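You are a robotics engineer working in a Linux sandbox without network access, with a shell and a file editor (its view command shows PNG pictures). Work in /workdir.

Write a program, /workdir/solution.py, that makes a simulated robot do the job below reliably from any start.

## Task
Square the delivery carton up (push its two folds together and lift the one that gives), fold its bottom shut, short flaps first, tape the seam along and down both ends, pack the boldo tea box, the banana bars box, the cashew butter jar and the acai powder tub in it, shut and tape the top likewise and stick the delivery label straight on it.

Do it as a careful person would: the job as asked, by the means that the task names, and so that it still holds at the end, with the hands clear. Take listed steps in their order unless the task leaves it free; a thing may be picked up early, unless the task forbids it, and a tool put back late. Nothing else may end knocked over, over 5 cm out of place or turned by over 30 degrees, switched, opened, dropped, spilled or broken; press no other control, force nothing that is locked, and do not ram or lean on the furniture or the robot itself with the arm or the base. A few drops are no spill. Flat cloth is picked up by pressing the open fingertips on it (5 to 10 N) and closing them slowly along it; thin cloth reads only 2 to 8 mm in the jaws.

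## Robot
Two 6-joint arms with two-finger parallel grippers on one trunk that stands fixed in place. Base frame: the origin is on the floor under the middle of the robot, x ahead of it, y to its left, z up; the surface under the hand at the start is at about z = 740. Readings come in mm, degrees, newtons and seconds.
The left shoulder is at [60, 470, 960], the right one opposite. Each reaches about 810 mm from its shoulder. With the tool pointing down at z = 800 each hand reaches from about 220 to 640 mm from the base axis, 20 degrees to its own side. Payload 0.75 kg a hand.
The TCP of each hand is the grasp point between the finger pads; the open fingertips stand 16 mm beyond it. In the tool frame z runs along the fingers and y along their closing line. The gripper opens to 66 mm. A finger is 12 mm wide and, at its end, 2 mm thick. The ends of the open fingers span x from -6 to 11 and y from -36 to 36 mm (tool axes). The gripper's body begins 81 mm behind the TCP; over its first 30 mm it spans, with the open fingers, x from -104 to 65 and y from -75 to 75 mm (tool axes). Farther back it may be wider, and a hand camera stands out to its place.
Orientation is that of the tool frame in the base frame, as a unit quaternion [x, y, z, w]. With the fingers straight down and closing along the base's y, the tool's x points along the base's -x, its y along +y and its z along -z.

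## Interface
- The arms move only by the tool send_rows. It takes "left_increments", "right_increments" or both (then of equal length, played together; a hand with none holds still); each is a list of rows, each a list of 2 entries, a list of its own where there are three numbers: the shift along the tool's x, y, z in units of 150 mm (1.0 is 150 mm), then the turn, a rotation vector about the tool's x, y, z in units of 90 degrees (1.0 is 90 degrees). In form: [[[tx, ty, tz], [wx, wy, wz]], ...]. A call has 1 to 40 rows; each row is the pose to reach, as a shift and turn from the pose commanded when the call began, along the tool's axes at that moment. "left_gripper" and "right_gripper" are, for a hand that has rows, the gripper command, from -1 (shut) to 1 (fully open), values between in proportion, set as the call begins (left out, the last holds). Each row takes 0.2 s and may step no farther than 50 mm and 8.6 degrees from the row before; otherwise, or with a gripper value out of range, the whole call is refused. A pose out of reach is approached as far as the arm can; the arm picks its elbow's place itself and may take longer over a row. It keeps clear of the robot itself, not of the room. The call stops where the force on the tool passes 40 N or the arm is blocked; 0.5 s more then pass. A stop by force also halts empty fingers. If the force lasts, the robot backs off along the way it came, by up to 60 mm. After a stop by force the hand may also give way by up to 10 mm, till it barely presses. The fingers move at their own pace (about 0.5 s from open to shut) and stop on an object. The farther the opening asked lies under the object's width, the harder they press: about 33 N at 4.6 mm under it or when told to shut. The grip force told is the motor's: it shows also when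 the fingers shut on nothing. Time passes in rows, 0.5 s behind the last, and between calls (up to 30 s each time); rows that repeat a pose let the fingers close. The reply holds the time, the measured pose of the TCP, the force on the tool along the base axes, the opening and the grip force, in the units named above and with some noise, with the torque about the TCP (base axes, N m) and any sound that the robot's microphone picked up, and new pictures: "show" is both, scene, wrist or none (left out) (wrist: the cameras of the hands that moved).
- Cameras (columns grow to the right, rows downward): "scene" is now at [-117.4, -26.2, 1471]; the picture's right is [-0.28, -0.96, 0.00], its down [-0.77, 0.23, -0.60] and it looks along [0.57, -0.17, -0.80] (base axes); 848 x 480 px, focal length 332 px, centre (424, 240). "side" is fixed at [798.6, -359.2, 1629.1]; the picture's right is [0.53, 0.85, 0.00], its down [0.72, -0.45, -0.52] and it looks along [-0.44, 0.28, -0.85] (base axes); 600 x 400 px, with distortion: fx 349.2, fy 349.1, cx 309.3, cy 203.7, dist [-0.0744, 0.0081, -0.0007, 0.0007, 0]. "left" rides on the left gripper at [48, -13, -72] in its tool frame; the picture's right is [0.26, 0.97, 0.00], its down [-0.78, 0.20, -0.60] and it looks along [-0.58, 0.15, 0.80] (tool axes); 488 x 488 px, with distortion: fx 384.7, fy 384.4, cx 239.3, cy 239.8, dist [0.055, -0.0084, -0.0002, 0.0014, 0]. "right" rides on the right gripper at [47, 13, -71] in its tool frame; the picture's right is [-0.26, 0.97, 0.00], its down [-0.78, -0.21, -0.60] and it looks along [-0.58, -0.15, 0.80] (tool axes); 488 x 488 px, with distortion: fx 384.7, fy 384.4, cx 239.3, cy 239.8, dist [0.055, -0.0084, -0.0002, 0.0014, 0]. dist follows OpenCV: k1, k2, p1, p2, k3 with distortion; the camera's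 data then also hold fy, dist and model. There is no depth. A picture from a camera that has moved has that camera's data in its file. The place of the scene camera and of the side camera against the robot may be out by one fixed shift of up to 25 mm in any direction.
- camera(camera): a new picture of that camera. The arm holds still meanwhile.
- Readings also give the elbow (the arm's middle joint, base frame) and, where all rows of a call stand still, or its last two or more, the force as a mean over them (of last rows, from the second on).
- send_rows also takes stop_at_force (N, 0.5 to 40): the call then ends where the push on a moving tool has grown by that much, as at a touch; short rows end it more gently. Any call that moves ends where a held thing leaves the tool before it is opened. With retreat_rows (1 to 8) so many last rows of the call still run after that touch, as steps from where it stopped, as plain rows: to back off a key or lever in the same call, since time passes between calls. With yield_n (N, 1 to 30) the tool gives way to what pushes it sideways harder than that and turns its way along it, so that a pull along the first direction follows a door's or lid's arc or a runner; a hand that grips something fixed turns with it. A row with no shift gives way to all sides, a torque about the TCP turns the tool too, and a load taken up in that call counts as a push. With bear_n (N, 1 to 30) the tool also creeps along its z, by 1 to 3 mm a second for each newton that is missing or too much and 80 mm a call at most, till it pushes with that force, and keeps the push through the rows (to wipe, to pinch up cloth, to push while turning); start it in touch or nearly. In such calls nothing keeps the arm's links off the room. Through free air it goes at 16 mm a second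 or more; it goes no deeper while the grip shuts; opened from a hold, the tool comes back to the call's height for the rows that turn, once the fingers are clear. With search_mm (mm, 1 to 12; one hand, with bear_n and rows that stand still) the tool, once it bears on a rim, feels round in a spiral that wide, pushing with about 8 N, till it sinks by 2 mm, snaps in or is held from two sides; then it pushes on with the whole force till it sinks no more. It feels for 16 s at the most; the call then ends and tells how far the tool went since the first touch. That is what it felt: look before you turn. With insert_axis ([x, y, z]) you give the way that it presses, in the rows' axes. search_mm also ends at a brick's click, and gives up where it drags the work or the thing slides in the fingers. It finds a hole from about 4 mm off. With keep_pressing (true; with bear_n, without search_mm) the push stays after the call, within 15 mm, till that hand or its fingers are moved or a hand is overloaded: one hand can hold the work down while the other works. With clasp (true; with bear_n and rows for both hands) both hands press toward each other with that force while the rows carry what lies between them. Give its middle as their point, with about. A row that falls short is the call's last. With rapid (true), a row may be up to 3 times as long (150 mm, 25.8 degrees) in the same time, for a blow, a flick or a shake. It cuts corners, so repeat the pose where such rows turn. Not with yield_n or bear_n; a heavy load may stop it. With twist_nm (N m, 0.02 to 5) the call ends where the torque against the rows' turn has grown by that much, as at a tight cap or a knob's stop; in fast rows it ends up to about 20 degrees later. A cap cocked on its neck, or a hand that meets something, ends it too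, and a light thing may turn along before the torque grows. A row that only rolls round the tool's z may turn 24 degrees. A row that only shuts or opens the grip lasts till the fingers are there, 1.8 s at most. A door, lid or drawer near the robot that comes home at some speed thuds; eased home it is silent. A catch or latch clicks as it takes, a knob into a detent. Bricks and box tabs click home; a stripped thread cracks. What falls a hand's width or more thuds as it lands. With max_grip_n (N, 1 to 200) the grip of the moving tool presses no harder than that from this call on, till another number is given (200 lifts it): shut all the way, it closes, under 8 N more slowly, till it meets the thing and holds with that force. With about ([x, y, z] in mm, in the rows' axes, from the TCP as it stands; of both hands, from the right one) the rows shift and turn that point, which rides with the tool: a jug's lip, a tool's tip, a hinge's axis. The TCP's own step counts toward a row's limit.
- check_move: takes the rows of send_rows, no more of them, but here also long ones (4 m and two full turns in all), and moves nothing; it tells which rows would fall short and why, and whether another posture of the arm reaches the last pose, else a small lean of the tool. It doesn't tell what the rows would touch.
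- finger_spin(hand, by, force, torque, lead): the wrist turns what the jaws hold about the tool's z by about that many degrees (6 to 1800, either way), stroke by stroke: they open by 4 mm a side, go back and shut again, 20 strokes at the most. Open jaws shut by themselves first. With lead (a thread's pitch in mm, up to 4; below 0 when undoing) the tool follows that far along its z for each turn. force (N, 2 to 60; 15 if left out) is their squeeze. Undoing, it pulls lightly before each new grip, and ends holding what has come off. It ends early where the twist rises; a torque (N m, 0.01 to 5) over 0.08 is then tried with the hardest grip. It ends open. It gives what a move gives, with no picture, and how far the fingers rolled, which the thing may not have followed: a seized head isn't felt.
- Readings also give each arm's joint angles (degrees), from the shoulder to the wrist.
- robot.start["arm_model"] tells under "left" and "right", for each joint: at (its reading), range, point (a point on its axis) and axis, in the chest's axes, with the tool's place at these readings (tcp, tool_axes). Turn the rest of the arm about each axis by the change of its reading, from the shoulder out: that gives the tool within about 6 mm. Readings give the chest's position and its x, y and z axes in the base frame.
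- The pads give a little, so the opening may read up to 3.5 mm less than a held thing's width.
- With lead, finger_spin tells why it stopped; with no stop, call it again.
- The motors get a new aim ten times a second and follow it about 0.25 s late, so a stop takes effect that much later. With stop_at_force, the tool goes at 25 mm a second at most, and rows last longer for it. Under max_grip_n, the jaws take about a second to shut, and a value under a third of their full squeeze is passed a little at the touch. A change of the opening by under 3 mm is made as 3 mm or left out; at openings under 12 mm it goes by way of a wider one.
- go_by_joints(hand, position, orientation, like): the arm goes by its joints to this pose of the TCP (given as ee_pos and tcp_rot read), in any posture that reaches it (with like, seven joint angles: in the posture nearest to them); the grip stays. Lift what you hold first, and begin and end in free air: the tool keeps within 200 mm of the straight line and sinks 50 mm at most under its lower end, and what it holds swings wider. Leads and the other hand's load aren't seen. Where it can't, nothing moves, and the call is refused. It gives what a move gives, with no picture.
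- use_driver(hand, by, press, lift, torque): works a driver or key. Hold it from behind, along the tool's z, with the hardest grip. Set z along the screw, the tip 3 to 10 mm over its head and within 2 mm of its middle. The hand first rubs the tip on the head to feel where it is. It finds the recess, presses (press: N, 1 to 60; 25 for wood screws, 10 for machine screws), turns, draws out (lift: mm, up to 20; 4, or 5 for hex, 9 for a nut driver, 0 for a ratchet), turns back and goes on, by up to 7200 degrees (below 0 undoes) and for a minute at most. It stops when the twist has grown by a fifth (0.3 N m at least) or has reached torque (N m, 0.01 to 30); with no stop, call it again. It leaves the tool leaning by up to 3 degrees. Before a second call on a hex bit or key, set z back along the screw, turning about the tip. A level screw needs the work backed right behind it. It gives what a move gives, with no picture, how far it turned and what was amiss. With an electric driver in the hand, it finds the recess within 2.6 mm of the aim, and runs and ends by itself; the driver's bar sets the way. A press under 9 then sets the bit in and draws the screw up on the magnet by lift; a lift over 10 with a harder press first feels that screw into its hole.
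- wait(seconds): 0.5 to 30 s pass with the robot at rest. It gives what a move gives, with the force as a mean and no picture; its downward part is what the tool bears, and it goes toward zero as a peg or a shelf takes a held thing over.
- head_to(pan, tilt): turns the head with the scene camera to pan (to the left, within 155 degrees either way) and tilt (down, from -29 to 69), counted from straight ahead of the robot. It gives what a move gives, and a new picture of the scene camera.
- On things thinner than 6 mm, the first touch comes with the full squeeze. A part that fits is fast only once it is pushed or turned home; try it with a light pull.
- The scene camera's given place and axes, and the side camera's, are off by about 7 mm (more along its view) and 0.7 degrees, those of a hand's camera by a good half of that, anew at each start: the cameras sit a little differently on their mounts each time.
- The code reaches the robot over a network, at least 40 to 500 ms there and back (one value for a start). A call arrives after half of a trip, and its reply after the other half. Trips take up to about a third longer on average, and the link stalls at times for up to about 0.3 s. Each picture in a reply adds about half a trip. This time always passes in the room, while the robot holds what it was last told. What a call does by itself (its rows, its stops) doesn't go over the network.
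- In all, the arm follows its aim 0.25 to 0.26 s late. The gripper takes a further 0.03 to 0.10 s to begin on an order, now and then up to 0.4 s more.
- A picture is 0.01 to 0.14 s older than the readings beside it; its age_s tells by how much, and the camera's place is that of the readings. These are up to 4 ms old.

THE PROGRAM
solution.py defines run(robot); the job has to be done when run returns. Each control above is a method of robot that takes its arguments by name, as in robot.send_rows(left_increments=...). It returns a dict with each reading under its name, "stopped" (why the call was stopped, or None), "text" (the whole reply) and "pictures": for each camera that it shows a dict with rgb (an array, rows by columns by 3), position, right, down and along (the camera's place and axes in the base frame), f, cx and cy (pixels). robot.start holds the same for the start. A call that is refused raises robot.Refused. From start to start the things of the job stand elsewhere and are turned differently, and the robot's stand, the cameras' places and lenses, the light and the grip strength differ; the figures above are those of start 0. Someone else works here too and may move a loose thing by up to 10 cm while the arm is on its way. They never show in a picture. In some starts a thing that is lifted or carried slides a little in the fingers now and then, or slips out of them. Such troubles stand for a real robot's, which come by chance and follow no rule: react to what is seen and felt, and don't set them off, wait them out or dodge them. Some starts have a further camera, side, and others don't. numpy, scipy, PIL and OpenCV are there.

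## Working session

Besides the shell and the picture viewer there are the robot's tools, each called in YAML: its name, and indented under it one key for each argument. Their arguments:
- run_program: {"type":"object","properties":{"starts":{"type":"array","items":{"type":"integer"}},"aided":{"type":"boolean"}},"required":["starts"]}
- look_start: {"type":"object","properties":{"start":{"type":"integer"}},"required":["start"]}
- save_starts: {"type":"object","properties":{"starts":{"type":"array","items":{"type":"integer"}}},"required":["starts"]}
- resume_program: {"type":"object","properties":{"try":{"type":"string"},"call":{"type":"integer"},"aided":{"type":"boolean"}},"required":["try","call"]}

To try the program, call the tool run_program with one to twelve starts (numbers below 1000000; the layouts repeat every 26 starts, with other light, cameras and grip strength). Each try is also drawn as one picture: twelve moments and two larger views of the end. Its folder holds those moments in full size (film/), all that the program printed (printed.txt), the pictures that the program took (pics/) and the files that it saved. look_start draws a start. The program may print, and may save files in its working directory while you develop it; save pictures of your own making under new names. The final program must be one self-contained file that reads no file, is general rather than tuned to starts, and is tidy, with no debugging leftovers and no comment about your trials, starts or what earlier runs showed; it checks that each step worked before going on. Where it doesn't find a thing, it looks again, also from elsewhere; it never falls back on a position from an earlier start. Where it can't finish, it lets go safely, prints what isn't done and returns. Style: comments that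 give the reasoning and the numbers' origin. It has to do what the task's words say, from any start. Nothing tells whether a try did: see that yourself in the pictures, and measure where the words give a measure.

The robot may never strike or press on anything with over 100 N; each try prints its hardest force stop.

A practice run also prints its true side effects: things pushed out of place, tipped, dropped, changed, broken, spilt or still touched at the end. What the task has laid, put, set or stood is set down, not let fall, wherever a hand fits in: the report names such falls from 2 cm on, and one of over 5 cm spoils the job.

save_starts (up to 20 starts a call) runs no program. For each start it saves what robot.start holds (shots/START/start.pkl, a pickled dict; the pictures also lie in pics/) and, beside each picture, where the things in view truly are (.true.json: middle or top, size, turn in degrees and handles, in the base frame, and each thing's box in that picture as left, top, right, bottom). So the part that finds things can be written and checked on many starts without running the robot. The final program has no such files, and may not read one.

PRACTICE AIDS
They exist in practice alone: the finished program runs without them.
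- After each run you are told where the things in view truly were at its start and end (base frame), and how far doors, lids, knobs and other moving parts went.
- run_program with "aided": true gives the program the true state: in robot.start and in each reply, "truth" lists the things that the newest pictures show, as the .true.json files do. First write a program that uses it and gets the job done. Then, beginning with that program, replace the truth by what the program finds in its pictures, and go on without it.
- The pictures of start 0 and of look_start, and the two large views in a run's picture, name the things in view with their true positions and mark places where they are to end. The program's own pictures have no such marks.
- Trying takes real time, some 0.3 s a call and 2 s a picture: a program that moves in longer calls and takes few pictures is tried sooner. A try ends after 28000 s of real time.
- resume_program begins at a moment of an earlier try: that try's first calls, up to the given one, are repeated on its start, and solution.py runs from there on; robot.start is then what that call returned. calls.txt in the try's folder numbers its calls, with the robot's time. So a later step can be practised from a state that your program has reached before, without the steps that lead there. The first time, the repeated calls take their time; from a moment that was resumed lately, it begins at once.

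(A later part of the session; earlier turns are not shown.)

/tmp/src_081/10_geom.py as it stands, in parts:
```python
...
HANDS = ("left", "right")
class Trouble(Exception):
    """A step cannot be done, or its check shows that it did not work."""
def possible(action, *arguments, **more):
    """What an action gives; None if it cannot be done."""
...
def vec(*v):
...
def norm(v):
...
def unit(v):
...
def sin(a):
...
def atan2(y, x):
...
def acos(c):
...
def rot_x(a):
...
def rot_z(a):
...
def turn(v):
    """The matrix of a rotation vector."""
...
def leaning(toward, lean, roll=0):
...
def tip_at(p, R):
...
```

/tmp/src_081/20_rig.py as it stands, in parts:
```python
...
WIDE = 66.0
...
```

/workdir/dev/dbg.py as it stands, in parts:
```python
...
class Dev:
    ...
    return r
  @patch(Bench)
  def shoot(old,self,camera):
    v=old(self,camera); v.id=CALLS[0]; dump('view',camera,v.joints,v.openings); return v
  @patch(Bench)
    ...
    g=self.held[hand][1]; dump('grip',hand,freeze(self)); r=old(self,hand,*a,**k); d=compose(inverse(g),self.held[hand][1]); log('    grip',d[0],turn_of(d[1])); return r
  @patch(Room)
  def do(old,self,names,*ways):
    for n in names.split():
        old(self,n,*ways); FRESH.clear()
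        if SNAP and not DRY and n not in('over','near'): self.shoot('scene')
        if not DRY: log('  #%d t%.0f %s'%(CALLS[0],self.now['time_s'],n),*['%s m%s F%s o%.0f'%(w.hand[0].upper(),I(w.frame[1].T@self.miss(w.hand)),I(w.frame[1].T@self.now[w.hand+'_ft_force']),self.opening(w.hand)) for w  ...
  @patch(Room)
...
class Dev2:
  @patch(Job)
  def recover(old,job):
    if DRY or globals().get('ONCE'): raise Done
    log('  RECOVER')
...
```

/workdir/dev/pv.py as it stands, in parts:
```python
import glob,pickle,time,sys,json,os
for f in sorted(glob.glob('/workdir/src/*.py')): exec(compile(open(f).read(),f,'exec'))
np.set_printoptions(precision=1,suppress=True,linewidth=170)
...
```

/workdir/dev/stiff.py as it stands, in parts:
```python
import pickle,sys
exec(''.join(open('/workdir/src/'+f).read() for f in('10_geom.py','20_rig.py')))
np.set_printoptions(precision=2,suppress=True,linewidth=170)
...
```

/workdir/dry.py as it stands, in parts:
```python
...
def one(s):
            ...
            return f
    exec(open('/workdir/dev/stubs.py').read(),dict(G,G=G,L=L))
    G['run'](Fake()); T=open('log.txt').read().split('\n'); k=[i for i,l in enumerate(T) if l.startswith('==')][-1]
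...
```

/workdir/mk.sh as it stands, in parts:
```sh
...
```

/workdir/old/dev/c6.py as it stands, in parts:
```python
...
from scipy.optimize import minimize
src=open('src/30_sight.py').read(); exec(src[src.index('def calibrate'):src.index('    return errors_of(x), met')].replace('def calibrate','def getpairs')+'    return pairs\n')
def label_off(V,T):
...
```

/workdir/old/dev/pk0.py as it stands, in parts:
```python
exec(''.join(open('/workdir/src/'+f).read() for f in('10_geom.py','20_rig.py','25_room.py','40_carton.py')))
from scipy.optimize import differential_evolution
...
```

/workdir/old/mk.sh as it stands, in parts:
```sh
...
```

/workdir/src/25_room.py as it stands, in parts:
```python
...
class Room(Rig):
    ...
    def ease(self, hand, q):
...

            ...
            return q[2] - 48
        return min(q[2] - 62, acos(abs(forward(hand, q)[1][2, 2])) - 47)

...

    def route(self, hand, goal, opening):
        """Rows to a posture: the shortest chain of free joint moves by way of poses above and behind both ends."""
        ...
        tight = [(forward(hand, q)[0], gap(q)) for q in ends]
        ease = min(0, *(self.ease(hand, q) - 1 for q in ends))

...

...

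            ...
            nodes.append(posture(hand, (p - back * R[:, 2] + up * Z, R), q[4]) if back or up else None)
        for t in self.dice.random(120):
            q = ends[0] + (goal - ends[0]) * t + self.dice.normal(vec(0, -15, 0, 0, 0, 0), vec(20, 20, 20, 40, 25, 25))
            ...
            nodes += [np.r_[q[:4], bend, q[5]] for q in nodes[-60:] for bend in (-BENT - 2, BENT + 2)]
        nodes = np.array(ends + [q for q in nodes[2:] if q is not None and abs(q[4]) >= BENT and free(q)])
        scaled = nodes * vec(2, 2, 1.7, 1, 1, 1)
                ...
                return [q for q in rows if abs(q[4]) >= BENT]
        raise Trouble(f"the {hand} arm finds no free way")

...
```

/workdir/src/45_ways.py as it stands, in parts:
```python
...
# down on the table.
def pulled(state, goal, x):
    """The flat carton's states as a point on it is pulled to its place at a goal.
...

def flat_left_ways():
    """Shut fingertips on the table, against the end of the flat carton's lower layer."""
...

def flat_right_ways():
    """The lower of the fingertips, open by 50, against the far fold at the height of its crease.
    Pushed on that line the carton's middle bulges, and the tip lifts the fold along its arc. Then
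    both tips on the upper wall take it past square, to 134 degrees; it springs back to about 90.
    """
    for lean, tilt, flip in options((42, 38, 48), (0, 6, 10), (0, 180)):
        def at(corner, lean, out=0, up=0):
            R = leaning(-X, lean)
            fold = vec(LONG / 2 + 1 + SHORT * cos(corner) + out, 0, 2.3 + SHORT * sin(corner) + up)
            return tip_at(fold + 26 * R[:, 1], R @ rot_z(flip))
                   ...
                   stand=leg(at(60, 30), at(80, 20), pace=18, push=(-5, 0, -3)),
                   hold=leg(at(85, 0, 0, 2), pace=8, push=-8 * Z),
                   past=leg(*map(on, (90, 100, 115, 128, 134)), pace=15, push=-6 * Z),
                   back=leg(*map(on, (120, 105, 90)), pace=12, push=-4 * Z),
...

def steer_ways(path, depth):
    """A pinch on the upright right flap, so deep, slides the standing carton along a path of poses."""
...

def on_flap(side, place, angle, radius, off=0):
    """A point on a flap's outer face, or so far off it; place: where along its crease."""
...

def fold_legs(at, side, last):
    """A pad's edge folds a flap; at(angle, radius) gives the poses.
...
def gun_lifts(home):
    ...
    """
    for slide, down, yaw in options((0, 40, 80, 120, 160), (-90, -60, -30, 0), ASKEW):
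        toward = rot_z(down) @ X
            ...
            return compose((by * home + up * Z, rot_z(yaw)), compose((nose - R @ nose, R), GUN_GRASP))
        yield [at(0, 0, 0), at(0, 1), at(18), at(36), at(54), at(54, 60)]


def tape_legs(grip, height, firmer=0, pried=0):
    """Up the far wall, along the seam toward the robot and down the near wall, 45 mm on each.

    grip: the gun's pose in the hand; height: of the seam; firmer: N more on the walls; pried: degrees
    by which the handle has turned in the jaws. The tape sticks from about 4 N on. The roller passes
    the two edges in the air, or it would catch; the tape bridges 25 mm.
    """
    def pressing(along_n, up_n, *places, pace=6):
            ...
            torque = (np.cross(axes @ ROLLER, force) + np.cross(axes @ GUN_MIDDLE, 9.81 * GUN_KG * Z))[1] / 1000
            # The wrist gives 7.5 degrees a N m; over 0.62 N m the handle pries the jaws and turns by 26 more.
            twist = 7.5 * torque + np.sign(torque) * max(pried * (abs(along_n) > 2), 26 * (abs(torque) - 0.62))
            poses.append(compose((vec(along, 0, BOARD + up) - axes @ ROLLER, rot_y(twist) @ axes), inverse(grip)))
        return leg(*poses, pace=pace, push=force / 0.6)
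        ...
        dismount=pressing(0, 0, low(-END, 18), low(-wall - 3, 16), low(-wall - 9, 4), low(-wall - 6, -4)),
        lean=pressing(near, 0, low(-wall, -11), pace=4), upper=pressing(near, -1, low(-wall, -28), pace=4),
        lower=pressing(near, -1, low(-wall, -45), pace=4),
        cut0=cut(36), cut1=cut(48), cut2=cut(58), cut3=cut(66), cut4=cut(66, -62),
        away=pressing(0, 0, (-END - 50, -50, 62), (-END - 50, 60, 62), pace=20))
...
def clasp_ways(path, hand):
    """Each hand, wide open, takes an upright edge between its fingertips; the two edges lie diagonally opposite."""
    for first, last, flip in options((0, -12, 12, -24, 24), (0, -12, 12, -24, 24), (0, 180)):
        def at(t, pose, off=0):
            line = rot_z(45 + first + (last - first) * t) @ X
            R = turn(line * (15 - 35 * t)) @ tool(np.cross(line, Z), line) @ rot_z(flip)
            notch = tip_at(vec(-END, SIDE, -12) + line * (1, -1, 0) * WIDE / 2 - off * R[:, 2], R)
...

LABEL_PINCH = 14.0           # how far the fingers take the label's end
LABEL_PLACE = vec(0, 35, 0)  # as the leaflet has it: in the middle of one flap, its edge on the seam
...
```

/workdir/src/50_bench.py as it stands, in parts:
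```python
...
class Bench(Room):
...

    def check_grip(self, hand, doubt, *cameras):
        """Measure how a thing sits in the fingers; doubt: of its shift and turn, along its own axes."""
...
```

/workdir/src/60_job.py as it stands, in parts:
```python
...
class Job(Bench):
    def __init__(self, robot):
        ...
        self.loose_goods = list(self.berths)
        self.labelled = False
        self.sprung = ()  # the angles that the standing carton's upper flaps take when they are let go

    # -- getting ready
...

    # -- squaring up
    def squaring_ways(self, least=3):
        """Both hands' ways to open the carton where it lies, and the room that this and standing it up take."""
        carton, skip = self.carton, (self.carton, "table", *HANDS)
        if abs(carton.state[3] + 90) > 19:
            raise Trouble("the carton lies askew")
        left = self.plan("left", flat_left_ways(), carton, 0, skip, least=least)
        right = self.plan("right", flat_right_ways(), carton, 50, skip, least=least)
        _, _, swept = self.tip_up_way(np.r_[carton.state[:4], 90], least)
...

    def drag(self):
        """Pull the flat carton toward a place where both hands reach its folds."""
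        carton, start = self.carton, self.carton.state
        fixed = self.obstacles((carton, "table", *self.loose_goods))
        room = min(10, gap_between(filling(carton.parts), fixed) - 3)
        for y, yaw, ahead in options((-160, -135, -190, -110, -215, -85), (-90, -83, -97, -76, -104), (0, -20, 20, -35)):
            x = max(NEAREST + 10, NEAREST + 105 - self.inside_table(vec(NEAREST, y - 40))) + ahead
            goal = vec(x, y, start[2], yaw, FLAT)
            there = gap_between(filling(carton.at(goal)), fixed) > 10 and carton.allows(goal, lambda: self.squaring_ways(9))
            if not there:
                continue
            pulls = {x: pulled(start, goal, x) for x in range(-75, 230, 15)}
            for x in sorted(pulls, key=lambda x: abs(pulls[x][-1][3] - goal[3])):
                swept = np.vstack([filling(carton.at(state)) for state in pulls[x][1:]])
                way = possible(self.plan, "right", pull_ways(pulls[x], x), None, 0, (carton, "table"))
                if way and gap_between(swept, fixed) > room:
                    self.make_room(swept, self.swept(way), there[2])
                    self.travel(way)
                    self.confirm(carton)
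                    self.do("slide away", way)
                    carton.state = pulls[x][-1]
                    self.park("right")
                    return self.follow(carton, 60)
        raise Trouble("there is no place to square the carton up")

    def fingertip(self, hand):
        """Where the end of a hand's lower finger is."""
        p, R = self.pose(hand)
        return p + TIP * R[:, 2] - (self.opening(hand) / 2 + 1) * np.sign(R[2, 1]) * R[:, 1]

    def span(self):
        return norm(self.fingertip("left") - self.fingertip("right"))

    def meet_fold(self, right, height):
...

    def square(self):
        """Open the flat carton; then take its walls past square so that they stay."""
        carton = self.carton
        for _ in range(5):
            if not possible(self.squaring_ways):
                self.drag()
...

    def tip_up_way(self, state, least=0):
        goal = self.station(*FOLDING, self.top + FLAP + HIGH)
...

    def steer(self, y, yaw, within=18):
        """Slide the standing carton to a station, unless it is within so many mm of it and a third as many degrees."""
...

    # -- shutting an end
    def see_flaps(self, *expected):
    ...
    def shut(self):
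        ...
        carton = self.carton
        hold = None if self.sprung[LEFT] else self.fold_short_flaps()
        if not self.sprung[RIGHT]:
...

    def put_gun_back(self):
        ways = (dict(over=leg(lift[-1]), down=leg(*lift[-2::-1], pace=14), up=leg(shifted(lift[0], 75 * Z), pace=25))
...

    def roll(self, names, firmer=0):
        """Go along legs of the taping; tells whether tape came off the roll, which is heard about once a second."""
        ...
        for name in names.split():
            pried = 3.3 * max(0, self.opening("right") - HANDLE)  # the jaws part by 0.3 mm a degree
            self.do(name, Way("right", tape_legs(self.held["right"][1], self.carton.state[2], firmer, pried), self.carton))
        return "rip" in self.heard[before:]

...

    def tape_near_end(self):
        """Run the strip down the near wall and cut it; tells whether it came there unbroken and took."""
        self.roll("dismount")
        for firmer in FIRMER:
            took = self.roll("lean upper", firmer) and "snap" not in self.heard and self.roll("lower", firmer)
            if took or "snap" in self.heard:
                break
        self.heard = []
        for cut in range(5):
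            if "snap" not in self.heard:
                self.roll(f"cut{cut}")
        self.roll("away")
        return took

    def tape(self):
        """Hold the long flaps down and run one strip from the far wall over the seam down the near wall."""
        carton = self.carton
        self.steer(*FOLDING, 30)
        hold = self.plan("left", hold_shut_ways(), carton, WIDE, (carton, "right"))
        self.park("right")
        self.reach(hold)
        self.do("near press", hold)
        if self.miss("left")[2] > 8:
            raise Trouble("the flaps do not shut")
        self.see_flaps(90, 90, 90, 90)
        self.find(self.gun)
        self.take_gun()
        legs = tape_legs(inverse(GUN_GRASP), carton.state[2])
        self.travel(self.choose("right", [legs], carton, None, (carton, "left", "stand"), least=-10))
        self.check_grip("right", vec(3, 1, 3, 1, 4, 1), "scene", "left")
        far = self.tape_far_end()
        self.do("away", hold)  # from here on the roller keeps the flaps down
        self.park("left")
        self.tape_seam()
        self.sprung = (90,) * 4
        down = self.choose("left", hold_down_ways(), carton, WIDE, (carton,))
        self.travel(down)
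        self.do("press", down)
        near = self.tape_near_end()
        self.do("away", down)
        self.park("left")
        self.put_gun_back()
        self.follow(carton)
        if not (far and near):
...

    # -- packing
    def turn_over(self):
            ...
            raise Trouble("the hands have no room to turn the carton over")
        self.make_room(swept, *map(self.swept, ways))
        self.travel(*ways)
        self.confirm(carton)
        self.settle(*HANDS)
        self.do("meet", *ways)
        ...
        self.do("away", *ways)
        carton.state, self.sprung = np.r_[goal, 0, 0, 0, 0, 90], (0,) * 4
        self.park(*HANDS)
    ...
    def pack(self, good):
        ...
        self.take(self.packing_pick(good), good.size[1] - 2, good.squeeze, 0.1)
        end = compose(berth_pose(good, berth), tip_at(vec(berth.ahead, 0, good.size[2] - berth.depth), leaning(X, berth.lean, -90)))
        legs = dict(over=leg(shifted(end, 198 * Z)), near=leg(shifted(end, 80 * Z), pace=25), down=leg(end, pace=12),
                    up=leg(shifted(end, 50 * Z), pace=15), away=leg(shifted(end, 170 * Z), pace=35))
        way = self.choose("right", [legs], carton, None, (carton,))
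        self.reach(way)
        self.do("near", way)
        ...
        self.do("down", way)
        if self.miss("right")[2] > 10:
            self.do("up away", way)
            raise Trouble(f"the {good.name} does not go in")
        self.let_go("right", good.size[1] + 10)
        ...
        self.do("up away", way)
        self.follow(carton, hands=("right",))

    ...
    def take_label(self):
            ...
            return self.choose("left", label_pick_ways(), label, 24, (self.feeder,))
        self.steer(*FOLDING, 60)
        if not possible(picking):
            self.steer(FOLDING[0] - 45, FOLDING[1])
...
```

View /workdir/v/a.png

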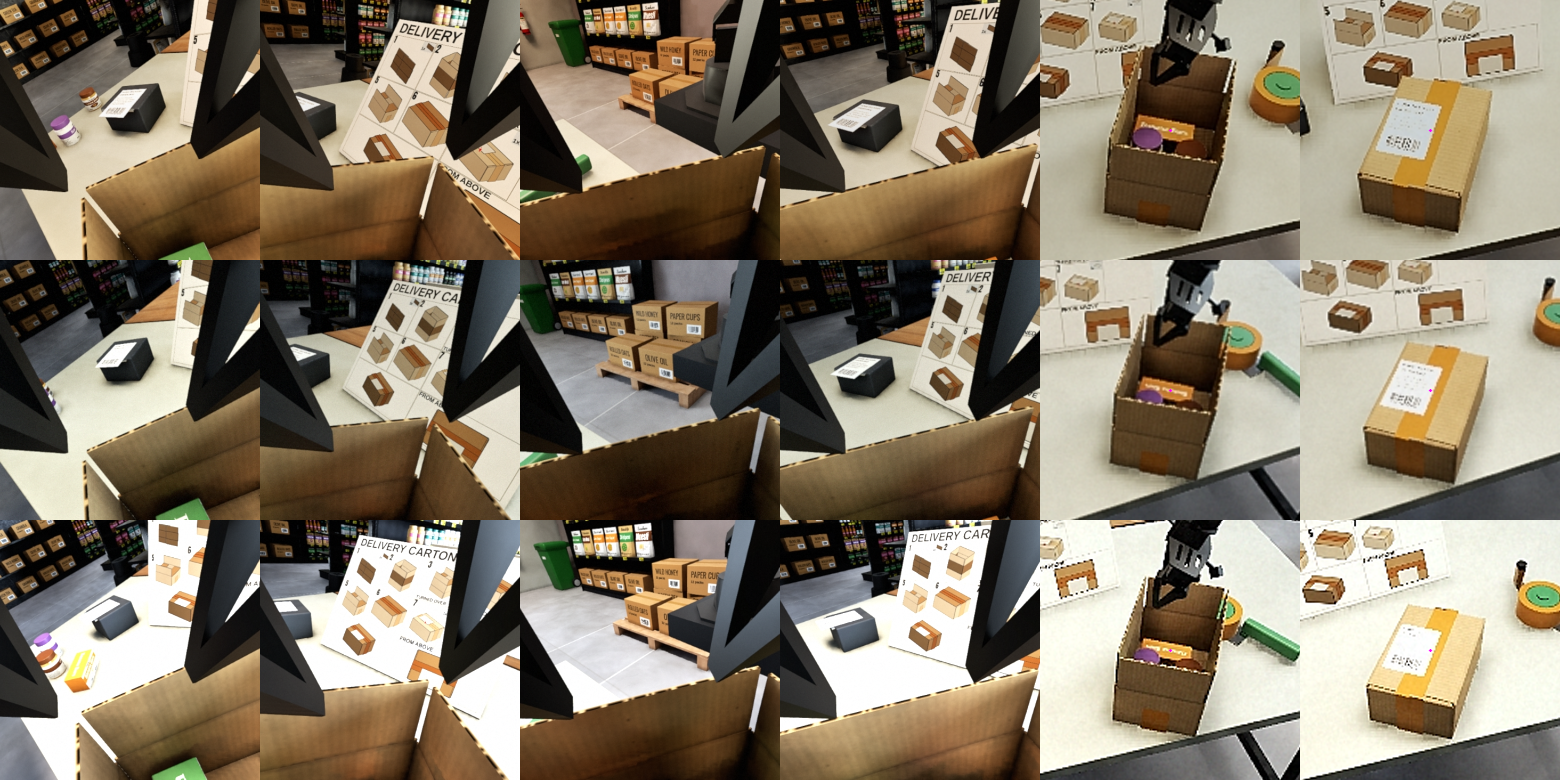

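```bash
cd /workdir && cat dev/ed.py
cat > /tmp/e.py <<'E'
import sys; sys.path.insert(0,'/workdir/dev')
def sub(f,a,b):
    f='/workdir/src/'+f; s=open(f).read(); assert s.count(a)==1,(f,a,s.count(a)); open(f,'w').write(s.replace(a,b))
def cut(f,a,z,b):
    f='/workdir/src/'+f; s=open(f).read(); assert s.count(a)==1,(f,a,s.count(a)); i=s.index(a); k=s.index(z,i); open(f,'w').write(s[:i]+b+s[k:])
W,J,B,R,G,S,F,T='45_ways.py','60_job.py','50_bench.py','25_room.py','20_rig.py','30_sight.py','35_fit.py','40_things.py'
E
cp /tmp/e.py dev/e.py
cd dev && python3 - <<'E'
from e import *
cut(W,'def pulled(','def flat_left_ways','''def pulled(state, goal, spot):
    """The flat carton's states as a spot on it is pulled to its place at a goal.

    It trails behind that spot roughly as if its weight rested on a ring of radius 90.
    """
    def point(state):
        return state[:3] + rot_z(state[3]) @ spot
    states, step = [state], (point(goal) - point(state)) / 4
    for _ in range(4):
        lever = rot_z(states[-1][3]) @ (spot - X * SHORT / 2)
        yaw = states[-1][3] + atan2(np.cross(lever, step)[2], lever @ lever + 90 ** 2)
        states.append(np.r_[point(states[-1]) + step - rot_z(yaw) @ spot, yaw, state[4]])
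    return states


def pull_ways(states, spot):
    """Upright fingertips, pressed on the flat carton, hold better than the table does."""
    clear = (30 + SHORT * sin(states[0][4])) * Z
    for yaw in (0, 90, -90, 180):
        on = [compose((state[:3], rot_z(state[3])), tip_at(spot + 8 * Z, leaning(Y, 0, yaw))) for state in states]
        yield dict(over=leg(shifted(on[0], clear)), slide=leg(*on, pace=12, push=-15 * Z),
                   away=leg(shifted(on[-1], clear), pace=20))


''')
sub(W,'def flat_right_ways():','def flat_right_ways(opened):')
sub(W,'''it springs back to about 90.
    """''','''it springs back to about 90.
    Opened: the angle that the walls have already.
    """''')
sub(W,'''            R = leaning(-X, lean)
            fold = vec(''','''            R, corner = leaning(-X, lean), max(corner, opened)
            fold = vec(''')
sub(W,'''hold=leg(at(85, 0, 0, 2), pace=8, push=-8 * Z),
                   past=leg(*map(on, (90, 100, 115, 128, 134)), pace=15, push=-6 * Z),''','''hold=leg(at(88, 15), at(92, 0, 0, 1), pace=8, push=-14 * Z),
                   past=leg(on(92), on(102), pace=10, push=-12 * Z), far=leg(*map(on, (115, 128, 134)), push=-6 * Z),''')
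cut(W,'def steer_ways(','def on_flap','')
sub(W,'def fold_legs(at, side, last):','''def steer_ways(path, side, angle, depth):
    """A pinch, so deep, on a long flap that stands at some angle slides the carton along a path of poses."""
    for lean, along, roll in options((0, 15, 28, -15, 40), (0, -25, -55), (90, -90)):
        def at(pose, out=0, up=0):
            tip = on_flap(side, along, angle, FLAP - depth + out, -BOARD / 2) + up * Z
            return compose(pose, tip_at(tip, rot_x(angle) @ leaning(X, lean, roll)))
        yield dict(over=leg(at(path[0], depth + 20, angle / 4)), pinch=leg(at(path[0], depth + 5), at(path[0]), pace=20),
                   slide=leg(*(at(pose, 0, 3) for pose in path[1:]), pace=12),
                   away=leg(at(path[-1], depth), at(path[-1], depth + 20, angle / 4), pace=30))


def fold_legs(at, side, last):''')
sub(W,'at(18), at(36), at(54), at(54, 60)]','at(18), at(36), at(54), at(64, 4), at(72, 60)]')
sub(R,"acos(abs(forward(hand, q)[1][2, 2])) - 47)","acos(abs(forward(hand, q)[1][2, 2])) - 62)")
sub(W,'def tape_legs(grip, height, firmer=0, pried=0):','def tape_legs(grip, height, squeeze, firmer=0, pried=0):')
sub(W,'''    grip: the gun's pose in the hand; height: of the seam; firmer: N more on the walls; pried: degrees
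    by which the handle has turned in the jaws. The tape sticks from about 4 N on. The roller passes
    the two edges in the air, or it would catch; the tape bridges 25 mm.
''','''    grip: the gun's pose in the hand; height: of the seam; squeeze: the jaws' N; firmer: N more on the
    walls; pried: degrees by which the handle has turned in the jaws. The tape sticks from about 4 N on.
    The roller passes the two edges in the air, or it would catch; the tape bridges 35 mm.
''')
sub(W,'''            # The wrist gives 7.5 degrees a N m; over 0.62 N m the handle pries the jaws and turns by 26 more.
            twist = 7.5 * torque + np.sign(torque) * max(pried * (abs(along_n) > 2), 26 * (abs(torque) - 0.62))
''','''            # The wrist gives 7.5 degrees a N m. Past what the squeeze holds, the handle pries the jaws and gives 26 more.
            prying = max(pried * (abs(along_n) > 4), min(10, 26 * (abs(torque) - 0.0195 * squeeze)))
            twist = 7.5 * torque + np.sign(torque) * min(prying, 14)
''')
sub(W,'''        lean=pressing(near, 0, low(-wall, -11), pace=4), upper=pressing(near, -1, low(-wall, -28), pace=4),
        lower=pressing(near, -1, low(-wall, -45), pace=4),
''','''        touch=pressing(3, 0, low(-wall, -11), pace=4), lean=pressing(near, 0, low(-wall, -14), pace=4),
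        upper=pressing(near, -1, low(-wall, -30), pace=4), lower=pressing(near, -1, low(-wall, -45), pace=4),
''')
sub(W,'''    for first, last, flip in options((0, -12, 12, -24, 24), (0, -12, 12, -24, 24), (0, 180)):
        def at(t, pose, off=0):
            line = rot_z(45 + first + (last - first) * t) @ X
            R = turn(line * (15 - 35 * t)) @''','''    slants = 0, -12, 12, -24, 24
    lasts, dips = (slants, (15,)) if path[-1][0] else ((0,), (20, 35, 48))
    for first, last, dip, flip in options(slants, lasts, dips, (0, 180)):
        def at(t, pose, off=0):
            line = rot_z(45 + first + (last - first) * t) @ X
            R = turn(line * (dip - 35 * t)) @''')

# ---- job
sub(J,'right = self.plan("right", flat_right_ways(), carton,','right = self.plan("right", flat_right_ways(self.opened()), carton,')
sub(J,'''    # -- squaring up
''','''    # -- squaring up
    def opened(self):
        """The angle of the lying carton's walls, where it is plainly more than flat."""
        return self.carton.state[4] if self.carton.state[4] > 6 else 0

''')
cut(J,'    def drag(self):','    def fingertip','''    def drag(self):
        """Pull the flat carton toward a place where both hands reach its folds; a short step, as its turning is hard to foresee."""
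        carton, start = self.carton, self.carton.state
        fixed = self.obstacles((carton, "table", *self.loose_goods))
        room = min(10, gap_between(filling(carton.parts), fixed) - 3)
        spots = [vec(x, y, 0) for x in range(45, 230, 15) for y in (0, 70, -70)]
        for y, yaw, ahead in options((-160, -135, -190, -110, -215, -85), (-90, -83, -97, -76, -104), (0, -20, 20, -35)):
            x = max(NEAREST + 10, NEAREST + 105 - self.inside_table(vec(NEAREST, y - 40))) + ahead
            goal = vec(x, y, start[2], yaw, start[4])
            there = gap_between(filling(carton.at(goal)), fixed) > 10 and carton.allows(goal, lambda: self.squaring_ways(9))
            if not there:
                continue
            step = start + (goal - start) / max(1, norm(goal[:2] - start[:2]) / 80, abs(yaw - start[3]) / 22)

            def misfit(state):
                return norm((state - step) * (1, 1, 0, 2.5, 0))
            for spot in sorted(spots, key=lambda spot: misfit(pulled(start, step, spot)[-1]) + abs(spot[1]) / 5):
                states = pulled(start, step, spot)
                swept = np.vstack([filling(carton.at(state)) for state in states[1:]])
                on_table = min(self.inside_table(state[:3] + rot_z(state[3]) @ spot) for state in states) > 25
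                way = (on_table and misfit(states[-1]) < 0.8 * misfit(start) and gap_between(swept, fixed) > room
                       and possible(self.plan, "right", pull_ways(states, spot), None, 0, (carton, "table")))
                if way:
                    self.make_room(swept, self.swept(way), there[2])
                    self.travel(way)
                    self.confirm(carton)
                    self.do("slide away", way)
                    carton.state = states[-1]
                    self.park("right")
                    return self.follow(carton, 80)
        raise Trouble("there is no place to square the carton up")

''')
cut(J,'    def square(self):','    def tip_up_way','''    def see_corner(self):
        """Tells whether the lying carton's walls stand about square."""
        self.scan(self.carton, self.look("scene"), 4, np.arange(FLAT, 135, 3))
        self.follow(self.carton, 16)
        return abs(self.carton.state[4] - 90) < 14

    def square(self):
        """Open the flat carton; then take its walls past square so that they stay."""
        carton = self.carton
        if carton.loose[0] and self.see_corner():
            return
        for _ in range(9):
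            if not possible(self.squaring_ways):
                self.drag()
        left, right, swept = self.squaring_ways()
        self.make_room(swept)
        self.reach(left, right)
        table = self.top
        if self.opened():
            self.do("touch meet", left)
            self.do("level meet", right)
        else:
            self.do("touch", left, right)
            table = self.fingertip("right")[2]
            right.offset = (table - self.top + 1) * Z
            self.do("meet", left)
            self.meet_fold(right, table + 9)  # the crease's height; 4 mm lower the finger slides under
        carton.loose = (6,)
        if self.opened() < 20 and not self.break_open(left, right):
            self.do("meet over", left, right)
            raise Trouble("the flat carton does not open")
        self.do("rise stand", left, right)
        self.do("hold", right)
        self.do("away", left)
        self.park("left")
        if not self.see_corner():
            raise Trouble("the carton has slipped from under the fingers")
        right.offset = (table - self.top - 1.5) * Z
        self.do("past far", right)
        self.call("wait", seconds=10)  # the creases set in about that time
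        self.do("back ease away", right)
        if not self.see_corner():
            raise Trouble("the carton does not stay square")

''')
cut(J,'    def steer(self, y, yaw','    # -- shutting an end','''    def clasp(self, ways, swept):
        """Take the carton between both hands along their ways, slowly at either end; 8 N hold it."""
        self.make_room(swept, *map(self.swept, ways))
        self.travel(*ways)
        self.confirm(self.carton)
        self.settle(*HANDS)
        self.do("meet", *ways)
        pairs = list(zip(*(way.poses("turn") for way in ways)))
        for k, (left, right) in enumerate(pairs):
            push = 14 * unit(right[0] - left[0])
            self.move(dict(left=[left], right=[right]), 25 if 1 < k < len(pairs) - 1 else 7, push=dict(left=push, right=-push))
        self.do("away", *ways)

    def steer(self, y, yaw, within=18):
        """Slide the standing carton to a station, unless it is within so many mm of it and a third as many degrees."""
        carton, goal = self.carton, self.station(y, yaw)
        # The full carton would bend an upright flap that is held far from its crease; folded flaps leave room for less.
        side, depth, opening = (LEFT, 20, 20) if self.sprung[RIGHT] else (RIGHT, 40 if self.loose_goods else 64, 36)
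        for _ in range(3):
            off = goal - carton.state[:4]
            if norm(off[:2]) < within and abs(off[3]) < within / 3:
                return
            states = np.linspace(carton.state, np.r_[goal, carton.state[4:]], 5)
            path = [(state[:3], rot_z(state[3])) for state in states]
            swept = np.vstack([filling(carton.at(state)) for state in states])
            pinches = steer_ways(path, side, carton.state[4 + LEFT] * (side == LEFT), depth)
            way = self.sprung[side] < 90 and possible(self.plan, "right", pinches, None, opening, (carton,))
            if way:
                self.make_room(swept, self.swept(way))
                self.travel(way)
                self.confirm(carton)
                self.pinch(way)
                self.do("slide", way)
                self.grip(right=opening)
                self.do("away", way)
            else:
                path = [(0, shifted(pose, -Z * HIGH / 2)) for pose in path]
                self.clasp([self.plan(hand, clasp_ways(path, hand), None, WIDE, (carton, *HANDS)) for hand in HANDS], swept)
            carton.state = states[-1]
            self.park(*HANDS)
            self.follow(carton, 60)

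''')
sub(J,'''        carton = self.carton
        self.steer(*FOLDING)
        near = self.plan(''','''        carton = self.carton
        near = self.plan(''')
sub(J,'''        hold = None if self.sprung[LEFT]''','''        self.steer(*FOLDING, 30 if self.sprung[LEFT] else 18)
        hold = None if self.sprung[LEFT]''')
sub(J,'''            pried = 3.3 * max(0, self.opening("right") - HANDLE)  # the jaws part by 0.3 mm a degree
            self.do(name, Way("right", tape_legs(self.held["right"][1], self.carton.state[2], firmer, pried), self.carton))
''','''            self.do(name, Way("right", self.taping(firmer), self.carton))
''')
sub(J,'''    def roll(self, names, firmer=0):''','''    def taping(self, firmer=0):
        pried = 3.3 * max(0, self.opening("right") - HANDLE)  # the jaws part by 0.3 mm a degree
        return tape_legs(self.held["right"][1], self.carton.state[2], self.now["right_gripper_force"], firmer, pried)

    def roll(self, names, firmer=0):''')
cut(J,'    def tape_near_end(self):','    # -- packing','''    def tape_near_end(self):
        """Run the strip down the near wall and cut it; tells whether it came there unbroken."""
        self.roll("dismount touch")
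        farther = self.miss("right") @ self.carton.pose[1][:, 0]
        self.gun_has_slid(-farther if farther > 3 else 0)
        firmer = next((firmer for firmer in FIRMER if self.roll("lean upper", firmer) or "snap" in self.heard), 0)
        unbroken, self.heard = "snap" not in self.heard, []
        self.roll("lower", firmer)
        for cut in range(5):
            if self.heard[-1:] != ["snap"]:
                self.roll(f"cut{cut}")
        self.roll("away")
        return unbroken

    def strip_shows(self):
        """Whether the seam, and the near wall for 42 mm, are redder than the card beside them, as tape makes them by 0.45 or more."""
        view, = self.look("scene")
        line = np.r_[np.linspace((100, 0, BOARD), (-100, 0, BOARD), 12), np.linspace((-END, 0, -12), (-END, 0, -39), 5)]
        p, R = self.carton.pose
        left, on, right = (look_up(view.tones, view.project(p + (line + across * Y) @ R.T))[:, 1] for across in (54, 0, -54))
        return (on - (left + right) / 2).min() > 0.25

    def tape(self):
        """Hold the long flaps down and run one strip from the far wall over the seam down the near wall."""
        carton = self.carton
        if not (self.unbroken and self.strip_shows()):
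            self.unbroken = False
            self.steer(*FOLDING, 30)
            hold = self.plan("left", hold_shut_ways(), carton, WIDE, (carton, "right"))
            self.park("right")
            self.reach(hold)
            self.do("near press", hold)
            if self.miss("left")[2] > 8:
                raise Trouble("the flaps do not shut")
            self.see_flaps(90, 90, 90, 90)
            self.find(self.gun)
            self.take_gun()
            self.travel(self.choose("right", [self.taping()], carton, None, (carton, "left", "stand"), least=-10))
            self.check_gun()
            far = self.tape_far_end()
            self.do("away", hold)  # from here on the roller keeps the flaps down
            self.park("left")
            self.tape_seam()
            self.sprung = (90,) * 4
            possible(self.follow, carton, 36)  # the gun may have nudged it, and so may the left hand
            down = self.choose("left", hold_down_ways(), carton, WIDE, (carton,))
            self.travel(down)
            self.do("press", down)
            possible(self.follow, carton, 12)
            self.unbroken = self.tape_near_end() and far
            self.do("away", down)
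            self.park("left")
            self.put_gun_back()
            self.follow(carton, 40)
        if not (self.unbroken and self.strip_shows()):
            raise Trouble("the tape did not take from end to end")
        self.unbroken = False

''')
sub(J,'''        self.labelled = False
''','''        self.labelled = False
        self.unbroken = False  # whether the strip in hand was heard to run from wall to wall
''')
sub(J,'''        self.steer(*FOLDING, 30)
        skip = (carton, *HANDS)''','''        self.steer(*FOLDING, 60)
        skip = (carton, *HANDS)''')
cut(J,'''        self.make_room(swept, *map(self.swept, ways))
        self.travel(*ways)
        self.confirm(carton)
''','        carton.state, self.sprung = np.r_[goal, 0, 0, 0, 0, 90]','''        self.clasp(ways, swept)
''')
sub(J,'''        legs = dict(over=leg(shifted(end, 198 * Z)), near=leg(shifted(end, 80 * Z), pace=25), down=leg(end, pace=12),
                    up=leg(shifted(end, 50 * Z), pace=15), away=leg(shifted(end, 170 * Z), pace=35))
        way = self.choose("right", [legs], carton, None, (carton,))
''','''        way = self.choose("right", [berth_legs(good, berth)], carton, None, (carton,))
''')
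sub(J,'''        end = compose(berth_pose(good, berth), tip_at(vec(berth.ahead, 0, good.size[2] - berth.depth), leaning(X, berth.lean, -90)))
''','')
sub(W,'''LABEL_PINCH = 14.0 ''','''def berth_legs(good, berth):
    """A box comes down 14 mm short of its berth, so that the rail's end passes inside the short flap's edge."""
    end = compose(berth_pose(good, berth), tip_at(vec(berth.ahead, 0, good.size[2] - berth.depth), leaning(X, berth.lean, -90)))
    short = shifted(end, 0 if good.round else -14 * np.sign(berth.along) * X)
    return dict(over=leg(shifted(short, 198 * Z)), near=leg(shifted(short, 80 * Z), pace=25),
                down=leg(shifted(short, 5 * Z), shifted(end, 3 * Z), end, pace=10),
                up=leg(shifted(end, 50 * Z), pace=15), away=leg(shifted(short, 180 * Z), pace=35))


LABEL_PINCH = 14.0 ''')
sub(J,'''        if self.miss("right")[2] > 10:
            self.do("up away", way)
            raise Trouble(f"the {good.name} does not go in")''','''        if self.miss("right")[2] > 10 or abs(self.opening("right") - good.size[1]) > 9:
            self.do("up away", way)
            raise Trouble(f"the {good.name} has not reached the carton's floor")''')
sub(J,'self.follow(carton, hands=("right",))','self.follow(carton)')
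s=open('/workdir/src/'+B).read(); open('/workdir/src/'+B,'w').write(s[:s.index('    def check_grip(')]+'\n')
sub(J,'''    def put_gun_back(self):''','''    def check_gun(self):
        """Measure how the gun sits in the fingers; it slips mostly by turning about the line between the pads."""
        gun, grip = self.held["right"]
        pose, doubt = compose(self.pose("right"), grip), vec(3, 1, 3, 1, 4, 1)
        seen = self.look("scene"), self.screens(gun), mark_step(gun)

        def shape(x):
            return placed(gun_shape(), compose(pose, (x[:3], turn(x[3:]))))

        def score(x):
            return match(seen[0], shape(x), *seen[1:])[0]
        guesses = (vec(slid, 0, 0, 0, swung, 0) for slid, swung in options((0, 12), (0, 4, 8, -4)))
        x = max((fit(shape, guess, doubt, *seen) for guess in guesses), key=lambda x: score(x) - abs(x[0]) / 400)
        if score(x) < SURE:
            raise Trouble("the tape gun has slipped in the fingers")
        self.held["right"] = gun, compose(grip, (x[:3], turn(x[3:])))

    def put_gun_back(self):''')
s=open('dbg.py').read()
s=s.replace('''  @patch(Bench)
  def check_grip(old,self,hand,*a,**k):
    g=self.held[hand][1]; dump('grip',hand,freeze(self)); r=old(self,hand,*a,**k);''','''  @patch(Job)
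  def check_gun(old,self,hand='right'):
    g=self.held[hand][1]; dump('grip',hand,freeze(self)); r=old(self);'''); open('dbg.py','w').write(s)
E
cd ..; cat dry.py dev/stubs.py | cut -c1-220; sed -n 1,94p src/25_room.py | grep -n -A4 'def leg\|^STAND\|^ROOMY'
```

```text
def sub(f,*pairs):
    s=open(f).read()
    for a,b in zip(pairs[::2],pairs[1::2]):
        assert s.count(a)==1,(f,a,s.count(a)); s=s.replace(a,b)
    open(f,'w').write(s)
def cut(f,a,b,new):
    """replace from the first a up to (not including) the next b; b None = to the end"""
    s=open(f).read(); i=s.index(a); j=len(s) if b is None else s.index(b,i+1)
    open(f,'w').write(s[:i]+new+s[j:])
#!/usr/bin/env python3
"""dry.py start..: runs solution.py on an ideal fake robot with perception stubbed; logs in /tmp/dry/N/log.txt"""
import os; os.environ['OMP_NUM_THREADS']=os.environ['OPENBLAS_NUM_THREADS']='1'
import sys,pickle,json,glob,shutil,numpy as np
def one(s):
    G={'__name__':'sol','DRY':True}; exec(compile(open('/workdir/solution.py').read(),'/workdir/solution.py','exec'),G)
    d=f'/tmp/dry/{s}'; shutil.rmtree(d,True); os.makedirs(d); os.chdir(d); L=pickle.load(open(f'/workdir/data/layout{s}.pkl','rb'))
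    class Fake:
        class Refused(Exception): pass
        def __init__(self): self.start=pickle.load(open(f'/workdir/shots/{s}/start.pkl','rb')); self.t=0; self.o={h:66 for h in G['HANDS']}
        def __getattr__(self,name):
            def f(**a):
                r=dict(self.start,truth=[],text='',stopped=None); rig=G['RIG'][0]
                self.t+=.8+.2*len(a.get('left_increments') or a.get('right_increments') or [])+a.get('seconds',0)
                for h in G['HANDS']:
                    q=rig.arms[h].q-rig.arms[h].zero; p,R=G['forward'](h,q)
                    if h+'_gripper' in a:
                        w=[getattr(t,'size',[0,20 if t is rig.gun else 3.5])[1] for t in rig.things if G['gaps_to'](p[None],t.parts)[0]<4]
                        self.o[h]=max([33*(a[h+'_gripper']+1)]+w)
                    r[h+'_opening']=self.o[h]; r[h+'_ee_pos']=p; r[h+'_tcp_rot']=G['Rotation'].from_matrix(R).as_quat(); r[h+'_joint angles']=np.insert(q,2,0)
                r['time_s']=self.t; return r
            return f
    exec(open('/workdir/dev/stubs.py').read(),dict(G,G=G,L=L))
    G['run'](Fake()); T=open('log.txt').read().split('\n'); k=[i for i,l in enumerate(T) if l.startswith('==')][-1]
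    return f'{s}: {T[k]} shifts {sum("SHIFT" in l for l in T)} | '+'\n'.join(l for l in T[k:] if l.startswith(('  EXC','  WHY','    {','    [','END','PRINT')))
if __name__=='__main__':
    from multiprocessing import Pool
    S=list(map(int,sys.argv[1:])) or range(26)
    seen=set()
    for r in (Pool(2,maxtasksperchild=1).imap(one,S) if len(S)>1 else map(one,S)):
        L=r.split('\n'); key=L[0].split('|')[1]
        print(r if key not in seen or 'EXC' not in key else L[0].split('|')[0]+'(same) '+key[-60:],flush=True); seen.add(key)
class V: id=0
def calibrate(self):
    for h in HANDS: self.arms[h].q=self.joints(h); self.arms[h].sent=self.read_pose(h)
    self.park(*HANDS); return [V]
def search(self,thing,view,cells=None,yaws=None,more=()):
    if not thing.state[:2].any(): thing.state=L[thing.name].copy()
    return True
def find_table(self,v): self.table.state=L['table']
Bench.calibrate=calibrate; Bench.search=search; Bench.find_table=find_table
Bench.look=lambda self,*c:[V]*len(c); Bench.refit=lambda *a,**k:True; Bench.scan=lambda *a,**k:None
Bench.check_grip=lambda self,hand,*a:self.held[hand][1]
_roll=Job.roll; Job.roll=lambda *a:_roll(*a) or True
Job.break_open=lambda self,l,r:self.do('squeeze start',l,r) or True
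_sd=Bench.set_down
def set_down(self,way): t=self.held[way.hand][0]; s=t.state; _sd(self,way); t is self.gun or log('SHIFT',way.hand,t.name,I(s),I(t.state))
Bench.set_down=set_down
G['paint']=lambda *a:[1]
17:STAND = [block((0, 0, 806), (360, 1220, 72), tag="stand"), *(drum((*at[:2], 875), 85, 70) for at in SHOULDER.values())]
18:ROOMY = 20.0  # a gap that covers the errors of sight and of the soft joints in fast moves
19-HEAVY = 0.3   # kg; of the things carried only the tape gun weighs more
20-
21-
22-def arm_spheres(hand, q, opening):
--
51:def leg(*poses, pace=10, push=(0, 0, 0)):
52-    """Poses to pass at so many mm a row, with a push of so many N; friction takes 4 tenths of that."""
53-    return Leg(poses, pace, vec(*push))
54-
55-
```

```bash
cd /workdir && sed -i "s/^Bench.check_grip=.*/Job.check_gun=lambda *a:None; Job.strip_shows=lambda *a:True\ndef sc(self): self.carton.state[4]=88; return True\nJob.see_corner=sc/" dev/stubs.py && sed -i "s/r\[h+'_opening'\]=self.o\[h\];/r[h+'_opening']=self.o[h]; r[h+'_gripper_force']=22+s%2*11;/" dry.py && ./mk.sh && time ./dry.py 2>&1 | cut -c1-200
```

```text
0: == 12 stick the label on #335 t801 real 29 shifts 5 | END #364 t861 real 30
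1: == 12 stick the label on #350 t823 real 27 shifts 6 | END #379 t882 real 28
2: == 12 stick the label on #351 t846 real 29 shifts 6 | END #380 t907 real 30
3: == 12 stick the label on #369 t859 real 29 shifts 8 | END #398 t919 real 30
4: == 11 tape the top #340 t775 real 33 shifts 8 |   EXC sol.Trouble: the right arm finds no free way < route:675 < travel:679 < tape:2215 < go:2499
END #349 t798 real 34
5: == 12 stick the label on #344 t811 real 27 shifts 6 | END #373 t871 real 28
6: == 4 tape the bottom #96 t232 real 12 shifts 2 (same) s no free way < route:675 < travel:679 < tape:2215 < go:2499
7: == 11 tape the top #331 t757 real 27 shifts 8 (same) s no free way < route:675 < travel:679 < tape:2215 < go:2499
8: == 12 stick the label on #352 t815 real 34 shifts 6 | END #381 t875 real 35
9: == 12 stick the label on #325 t754 real 27 shifts 4 | END #354 t813 real 28
10: == 12 stick the label on #344 t809 real 26 shifts 5 | END #373 t869 real 28
11: == 4 tape the bottom #82 t201 real 12 shifts 1 (same) s no free way < route:675 < travel:679 < tape:2215 < go:2499
12: == 12 stick the label on #346 t813 real 32 shifts 6 | END #375 t873 real 33
13: == 12 stick the label on #379 t881 real 30 shifts 9 | END #408 t940 real 31
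14: == 12 stick the label on #353 t827 real 27 shifts 6 | END #382 t887 real 28
15: == 12 stick the label on #350 t818 real 29 shifts 6 | END #381 t887 real 30
16: == 12 stick the label on #340 t808 real 35 shifts 5 | END #369 t867 real 37
17: == 12 stick the label on #355 t841 real 45 shifts 7 | END #384 t900 real 46
18: == 11 tape the top #303 t710 real 26 shifts 6 (same) s no free way < route:675 < travel:679 < tape:2215 < go:2499
19: == 12 stick the label on #334 t781 real 26 shifts 5 | END #363 t839 real 27
20: == 12 stick the label on #345 t827 real 28 shifts 6 | END #374 t888 real 29
21: == 12 stick the label on #359 t837 real 29 shifts 7 | END #388 t895 real 30
22: == 12 stick the label on #361 t843 real 30 shifts 6 | END #390 t903 real 31
23: == 12 stick the label on #360 t834 real 28 shifts 7 | END #389 t895 real 29
24: == 4 tape the bottom #92 t229 real 12 shifts 2 |   EXC sol.Trouble: the right hand has no room or reach for its next move < choose:625 < choose:2445 < take_gun:2117 < tape:2214 < go:2499
  WHY right [] 0 reachable of 0 []
END #98 t242 real 12
25: == 12 stick the label on #344 t808 real 26 shifts 6 | END #373 t868 real 27
real	6m28.407s
user	12m7.894s
sys	0m1.601s
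```

```bash
cd /workdir/dev && python3 - <<'E'
from e import *
sub(R,"acos(abs(forward(hand, q)[1][2, 2])) - 62)","(acos(abs(forward(hand, q)[1][2, 2])) - 62) / 4)")
sub(R,"def route(self, hand, goal, opening):","def route(self, hand, goal, opening, slack=0):")
sub(R,"ease = min(0, *(self.ease(hand, q) - 1 for q in ends))","ease = min(-slack, *(self.ease(hand, q) - 0.5 for q in ends))")
cut(R,"        for t in self.dice.random(120):","        nodes = np.array(ends +","""        drawn = ends[0] + np.outer(self.dice.random(600), goal - ends[0])
        drawn += self.dice.normal(vec(0, -15, 0, 0, 0, 0), vec(20, 20, 20, 40, 25, 25), drawn.shape)
        drawn = np.clip(drawn, LOWEST + 10, HIGHEST - 10)
        nodes += itertools.islice((q for q in drawn if self.ease(hand, q) >= ease), 120)
        if ends[0][4] * goal[4] < 0:
            straight = itertools.islice((q for q in drawn[::-1] * (1, 1, 1, 1, 0, 1) if self.ease(hand, q) >= ease), 60)
            nodes += [np.r_[q[:4], bend, q[5]] for q in straight for bend in (-BENT - 2, BENT + 2)]
""")
sub(R,"""        raise Trouble(f"the {hand} arm finds no free way")""","""        if slack < 4:
            return self.route(hand, goal, opening, slack + 1.4)
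        raise Trouble(f"the {hand} arm finds no free way")""")
sub(W,"for slide, down, yaw in options((0, 40, 80, 120, 160), (-90, -60, -30, 0), ASKEW):","for slide, down, yaw, last in options((0, 40, 80, 120, 160), (-90, -60, -30, 0), ASKEW, (72, 62, 54)):")
sub(W,"at(54), at(64, 4), at(72, 60)]","at(54), at(min(64, last), 4), at(last, 60)]")
s=open('dbg.py').read().replace('''  @patch(Room)
  def choose(''','''  @patch(Room)
  def route(old,self,hand,goal,opening,slack=0):
    if slack: log('    SLACK',hand,slack)
    return old(self,hand,goal,opening,slack)
  @patch(Room)
  def choose('''); open('dbg.py','w').write(s)
E
cd ..; ./mk.sh; ./dry.py 4 6 7 11 18 24 20 16 | cut -c1-200; grep -c SLACK /tmp/dry/{4,6,7,11,18,24,20,16}/log.txt; grep -n -A12 'def options' src/*.py
```

```text
4: == 12 stick the label on #385 t887 real 35 shifts 8 | END #414 t946 real 36
6: == 12 stick the label on #364 t859 real 36 shifts 7 | END #393 t919 real 37
7: == 12 stick the label on #377 t872 real 29 shifts 8 | END #420 t968 real 32
11: == 12 stick the label on #348 t822 real 30 shifts 5 | END #377 t883 real 31
18: == 12 stick the label on #349 t823 real 30 shifts 6 | END #378 t883 real 31
24: == 12 stick the label on #343 t810 real 31 shifts 5 | END #372 t869 real 32
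20: == 12 stick the label on #343 t817 real 31 shifts 6 | END #372 t876 real 32
16: == 12 stick the label on #340 t806 real 37 shifts 5 | END #369 t865 real 38
/tmp/dry/4/log.txt:0
/tmp/dry/6/log.txt:0
/tmp/dry/7/log.txt:0
/tmp/dry/11/log.txt:0
/tmp/dry/18/log.txt:1
/tmp/dry/24/log.txt:0
/tmp/dry/20/log.txt:0
/tmp/dry/16/log.txt:0
src/25_room.py:41:def options(*lists):
src/25_room.py-42-    """Every choice of one from each list, those from the lists' heads first."""
src/25_room.py-43-    picks = sorted(itertools.product(*(range(len(one)) for one in lists)), key=sum)
src/25_room.py-44-    return [[one[k] for one, k in zip(lists, pick)] for pick in picks]
src/25_room.py-45-
src/25_room.py-46-
src/25_room.py-47-Leg = namedtuple("Leg", "poses pace push")
src/25_room.py-48-Stand = namedtuple("Stand", "hand start opening", defaults=(None,))  # a posture to travel to
src/25_room.py-49-
src/25_room.py-50-
src/25_room.py-51-def leg(*poses, pace=10, push=(0, 0, 0)):
src/25_room.py-52-    """Poses to pass at so many mm a row, with a push of so many N; friction takes 4 tenths of that."""
src/25_room.py-53-    return Leg(poses, pace, vec(*push))
```

```bash
cd /workdir && cat > dev/shake.py <<'E'
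# dry runs only: someone moves the carton before the stages
class Dev3:
  @patch(Job)
  def stages(old,job):
    rng=np.random.default_rng(int(os.path.basename(os.getcwd()))+int(os.environ.get('SEED',0)))
    def wrap(k,name,stage):
        def go():
            c=job.carton
            if k in (2,3,4,5,6,10,11,12) and rng.random()<0.5:
                for _ in range(30):
                    s=c.state.copy(); s[:3]+=rot_z(rng.random()*360)@X*rng.uniform(50,90); s[3]+=rng.uniform(-10,10)
                    if gap_between(filling(c.at(s)),job.obstacles((c,'table')))>5 and job.inside_table(filling(c.at(s))).min()>-10: log('MOVED',I(s-c.state)); c.state=s; break
            stage()
        return name,go
    return [wrap(k,*s) for k,s in enumerate(old(job))]
E
sed -i "s#open('/workdir/solution.py').read()#open(os.environ.get('SOL','/workdir/solution.py')).read()#" dry.py
EXTRA=dev/shake.py ./mk.sh; cp solution.py /tmp/shake_sol.py; (SOL=/tmp/shake_sol.py nohup ./dry.py > /tmp/shake.txt 2>&1 &); SNAP=1 LIMIT=5400 ./mk.sh
```

```text
(no output)
```

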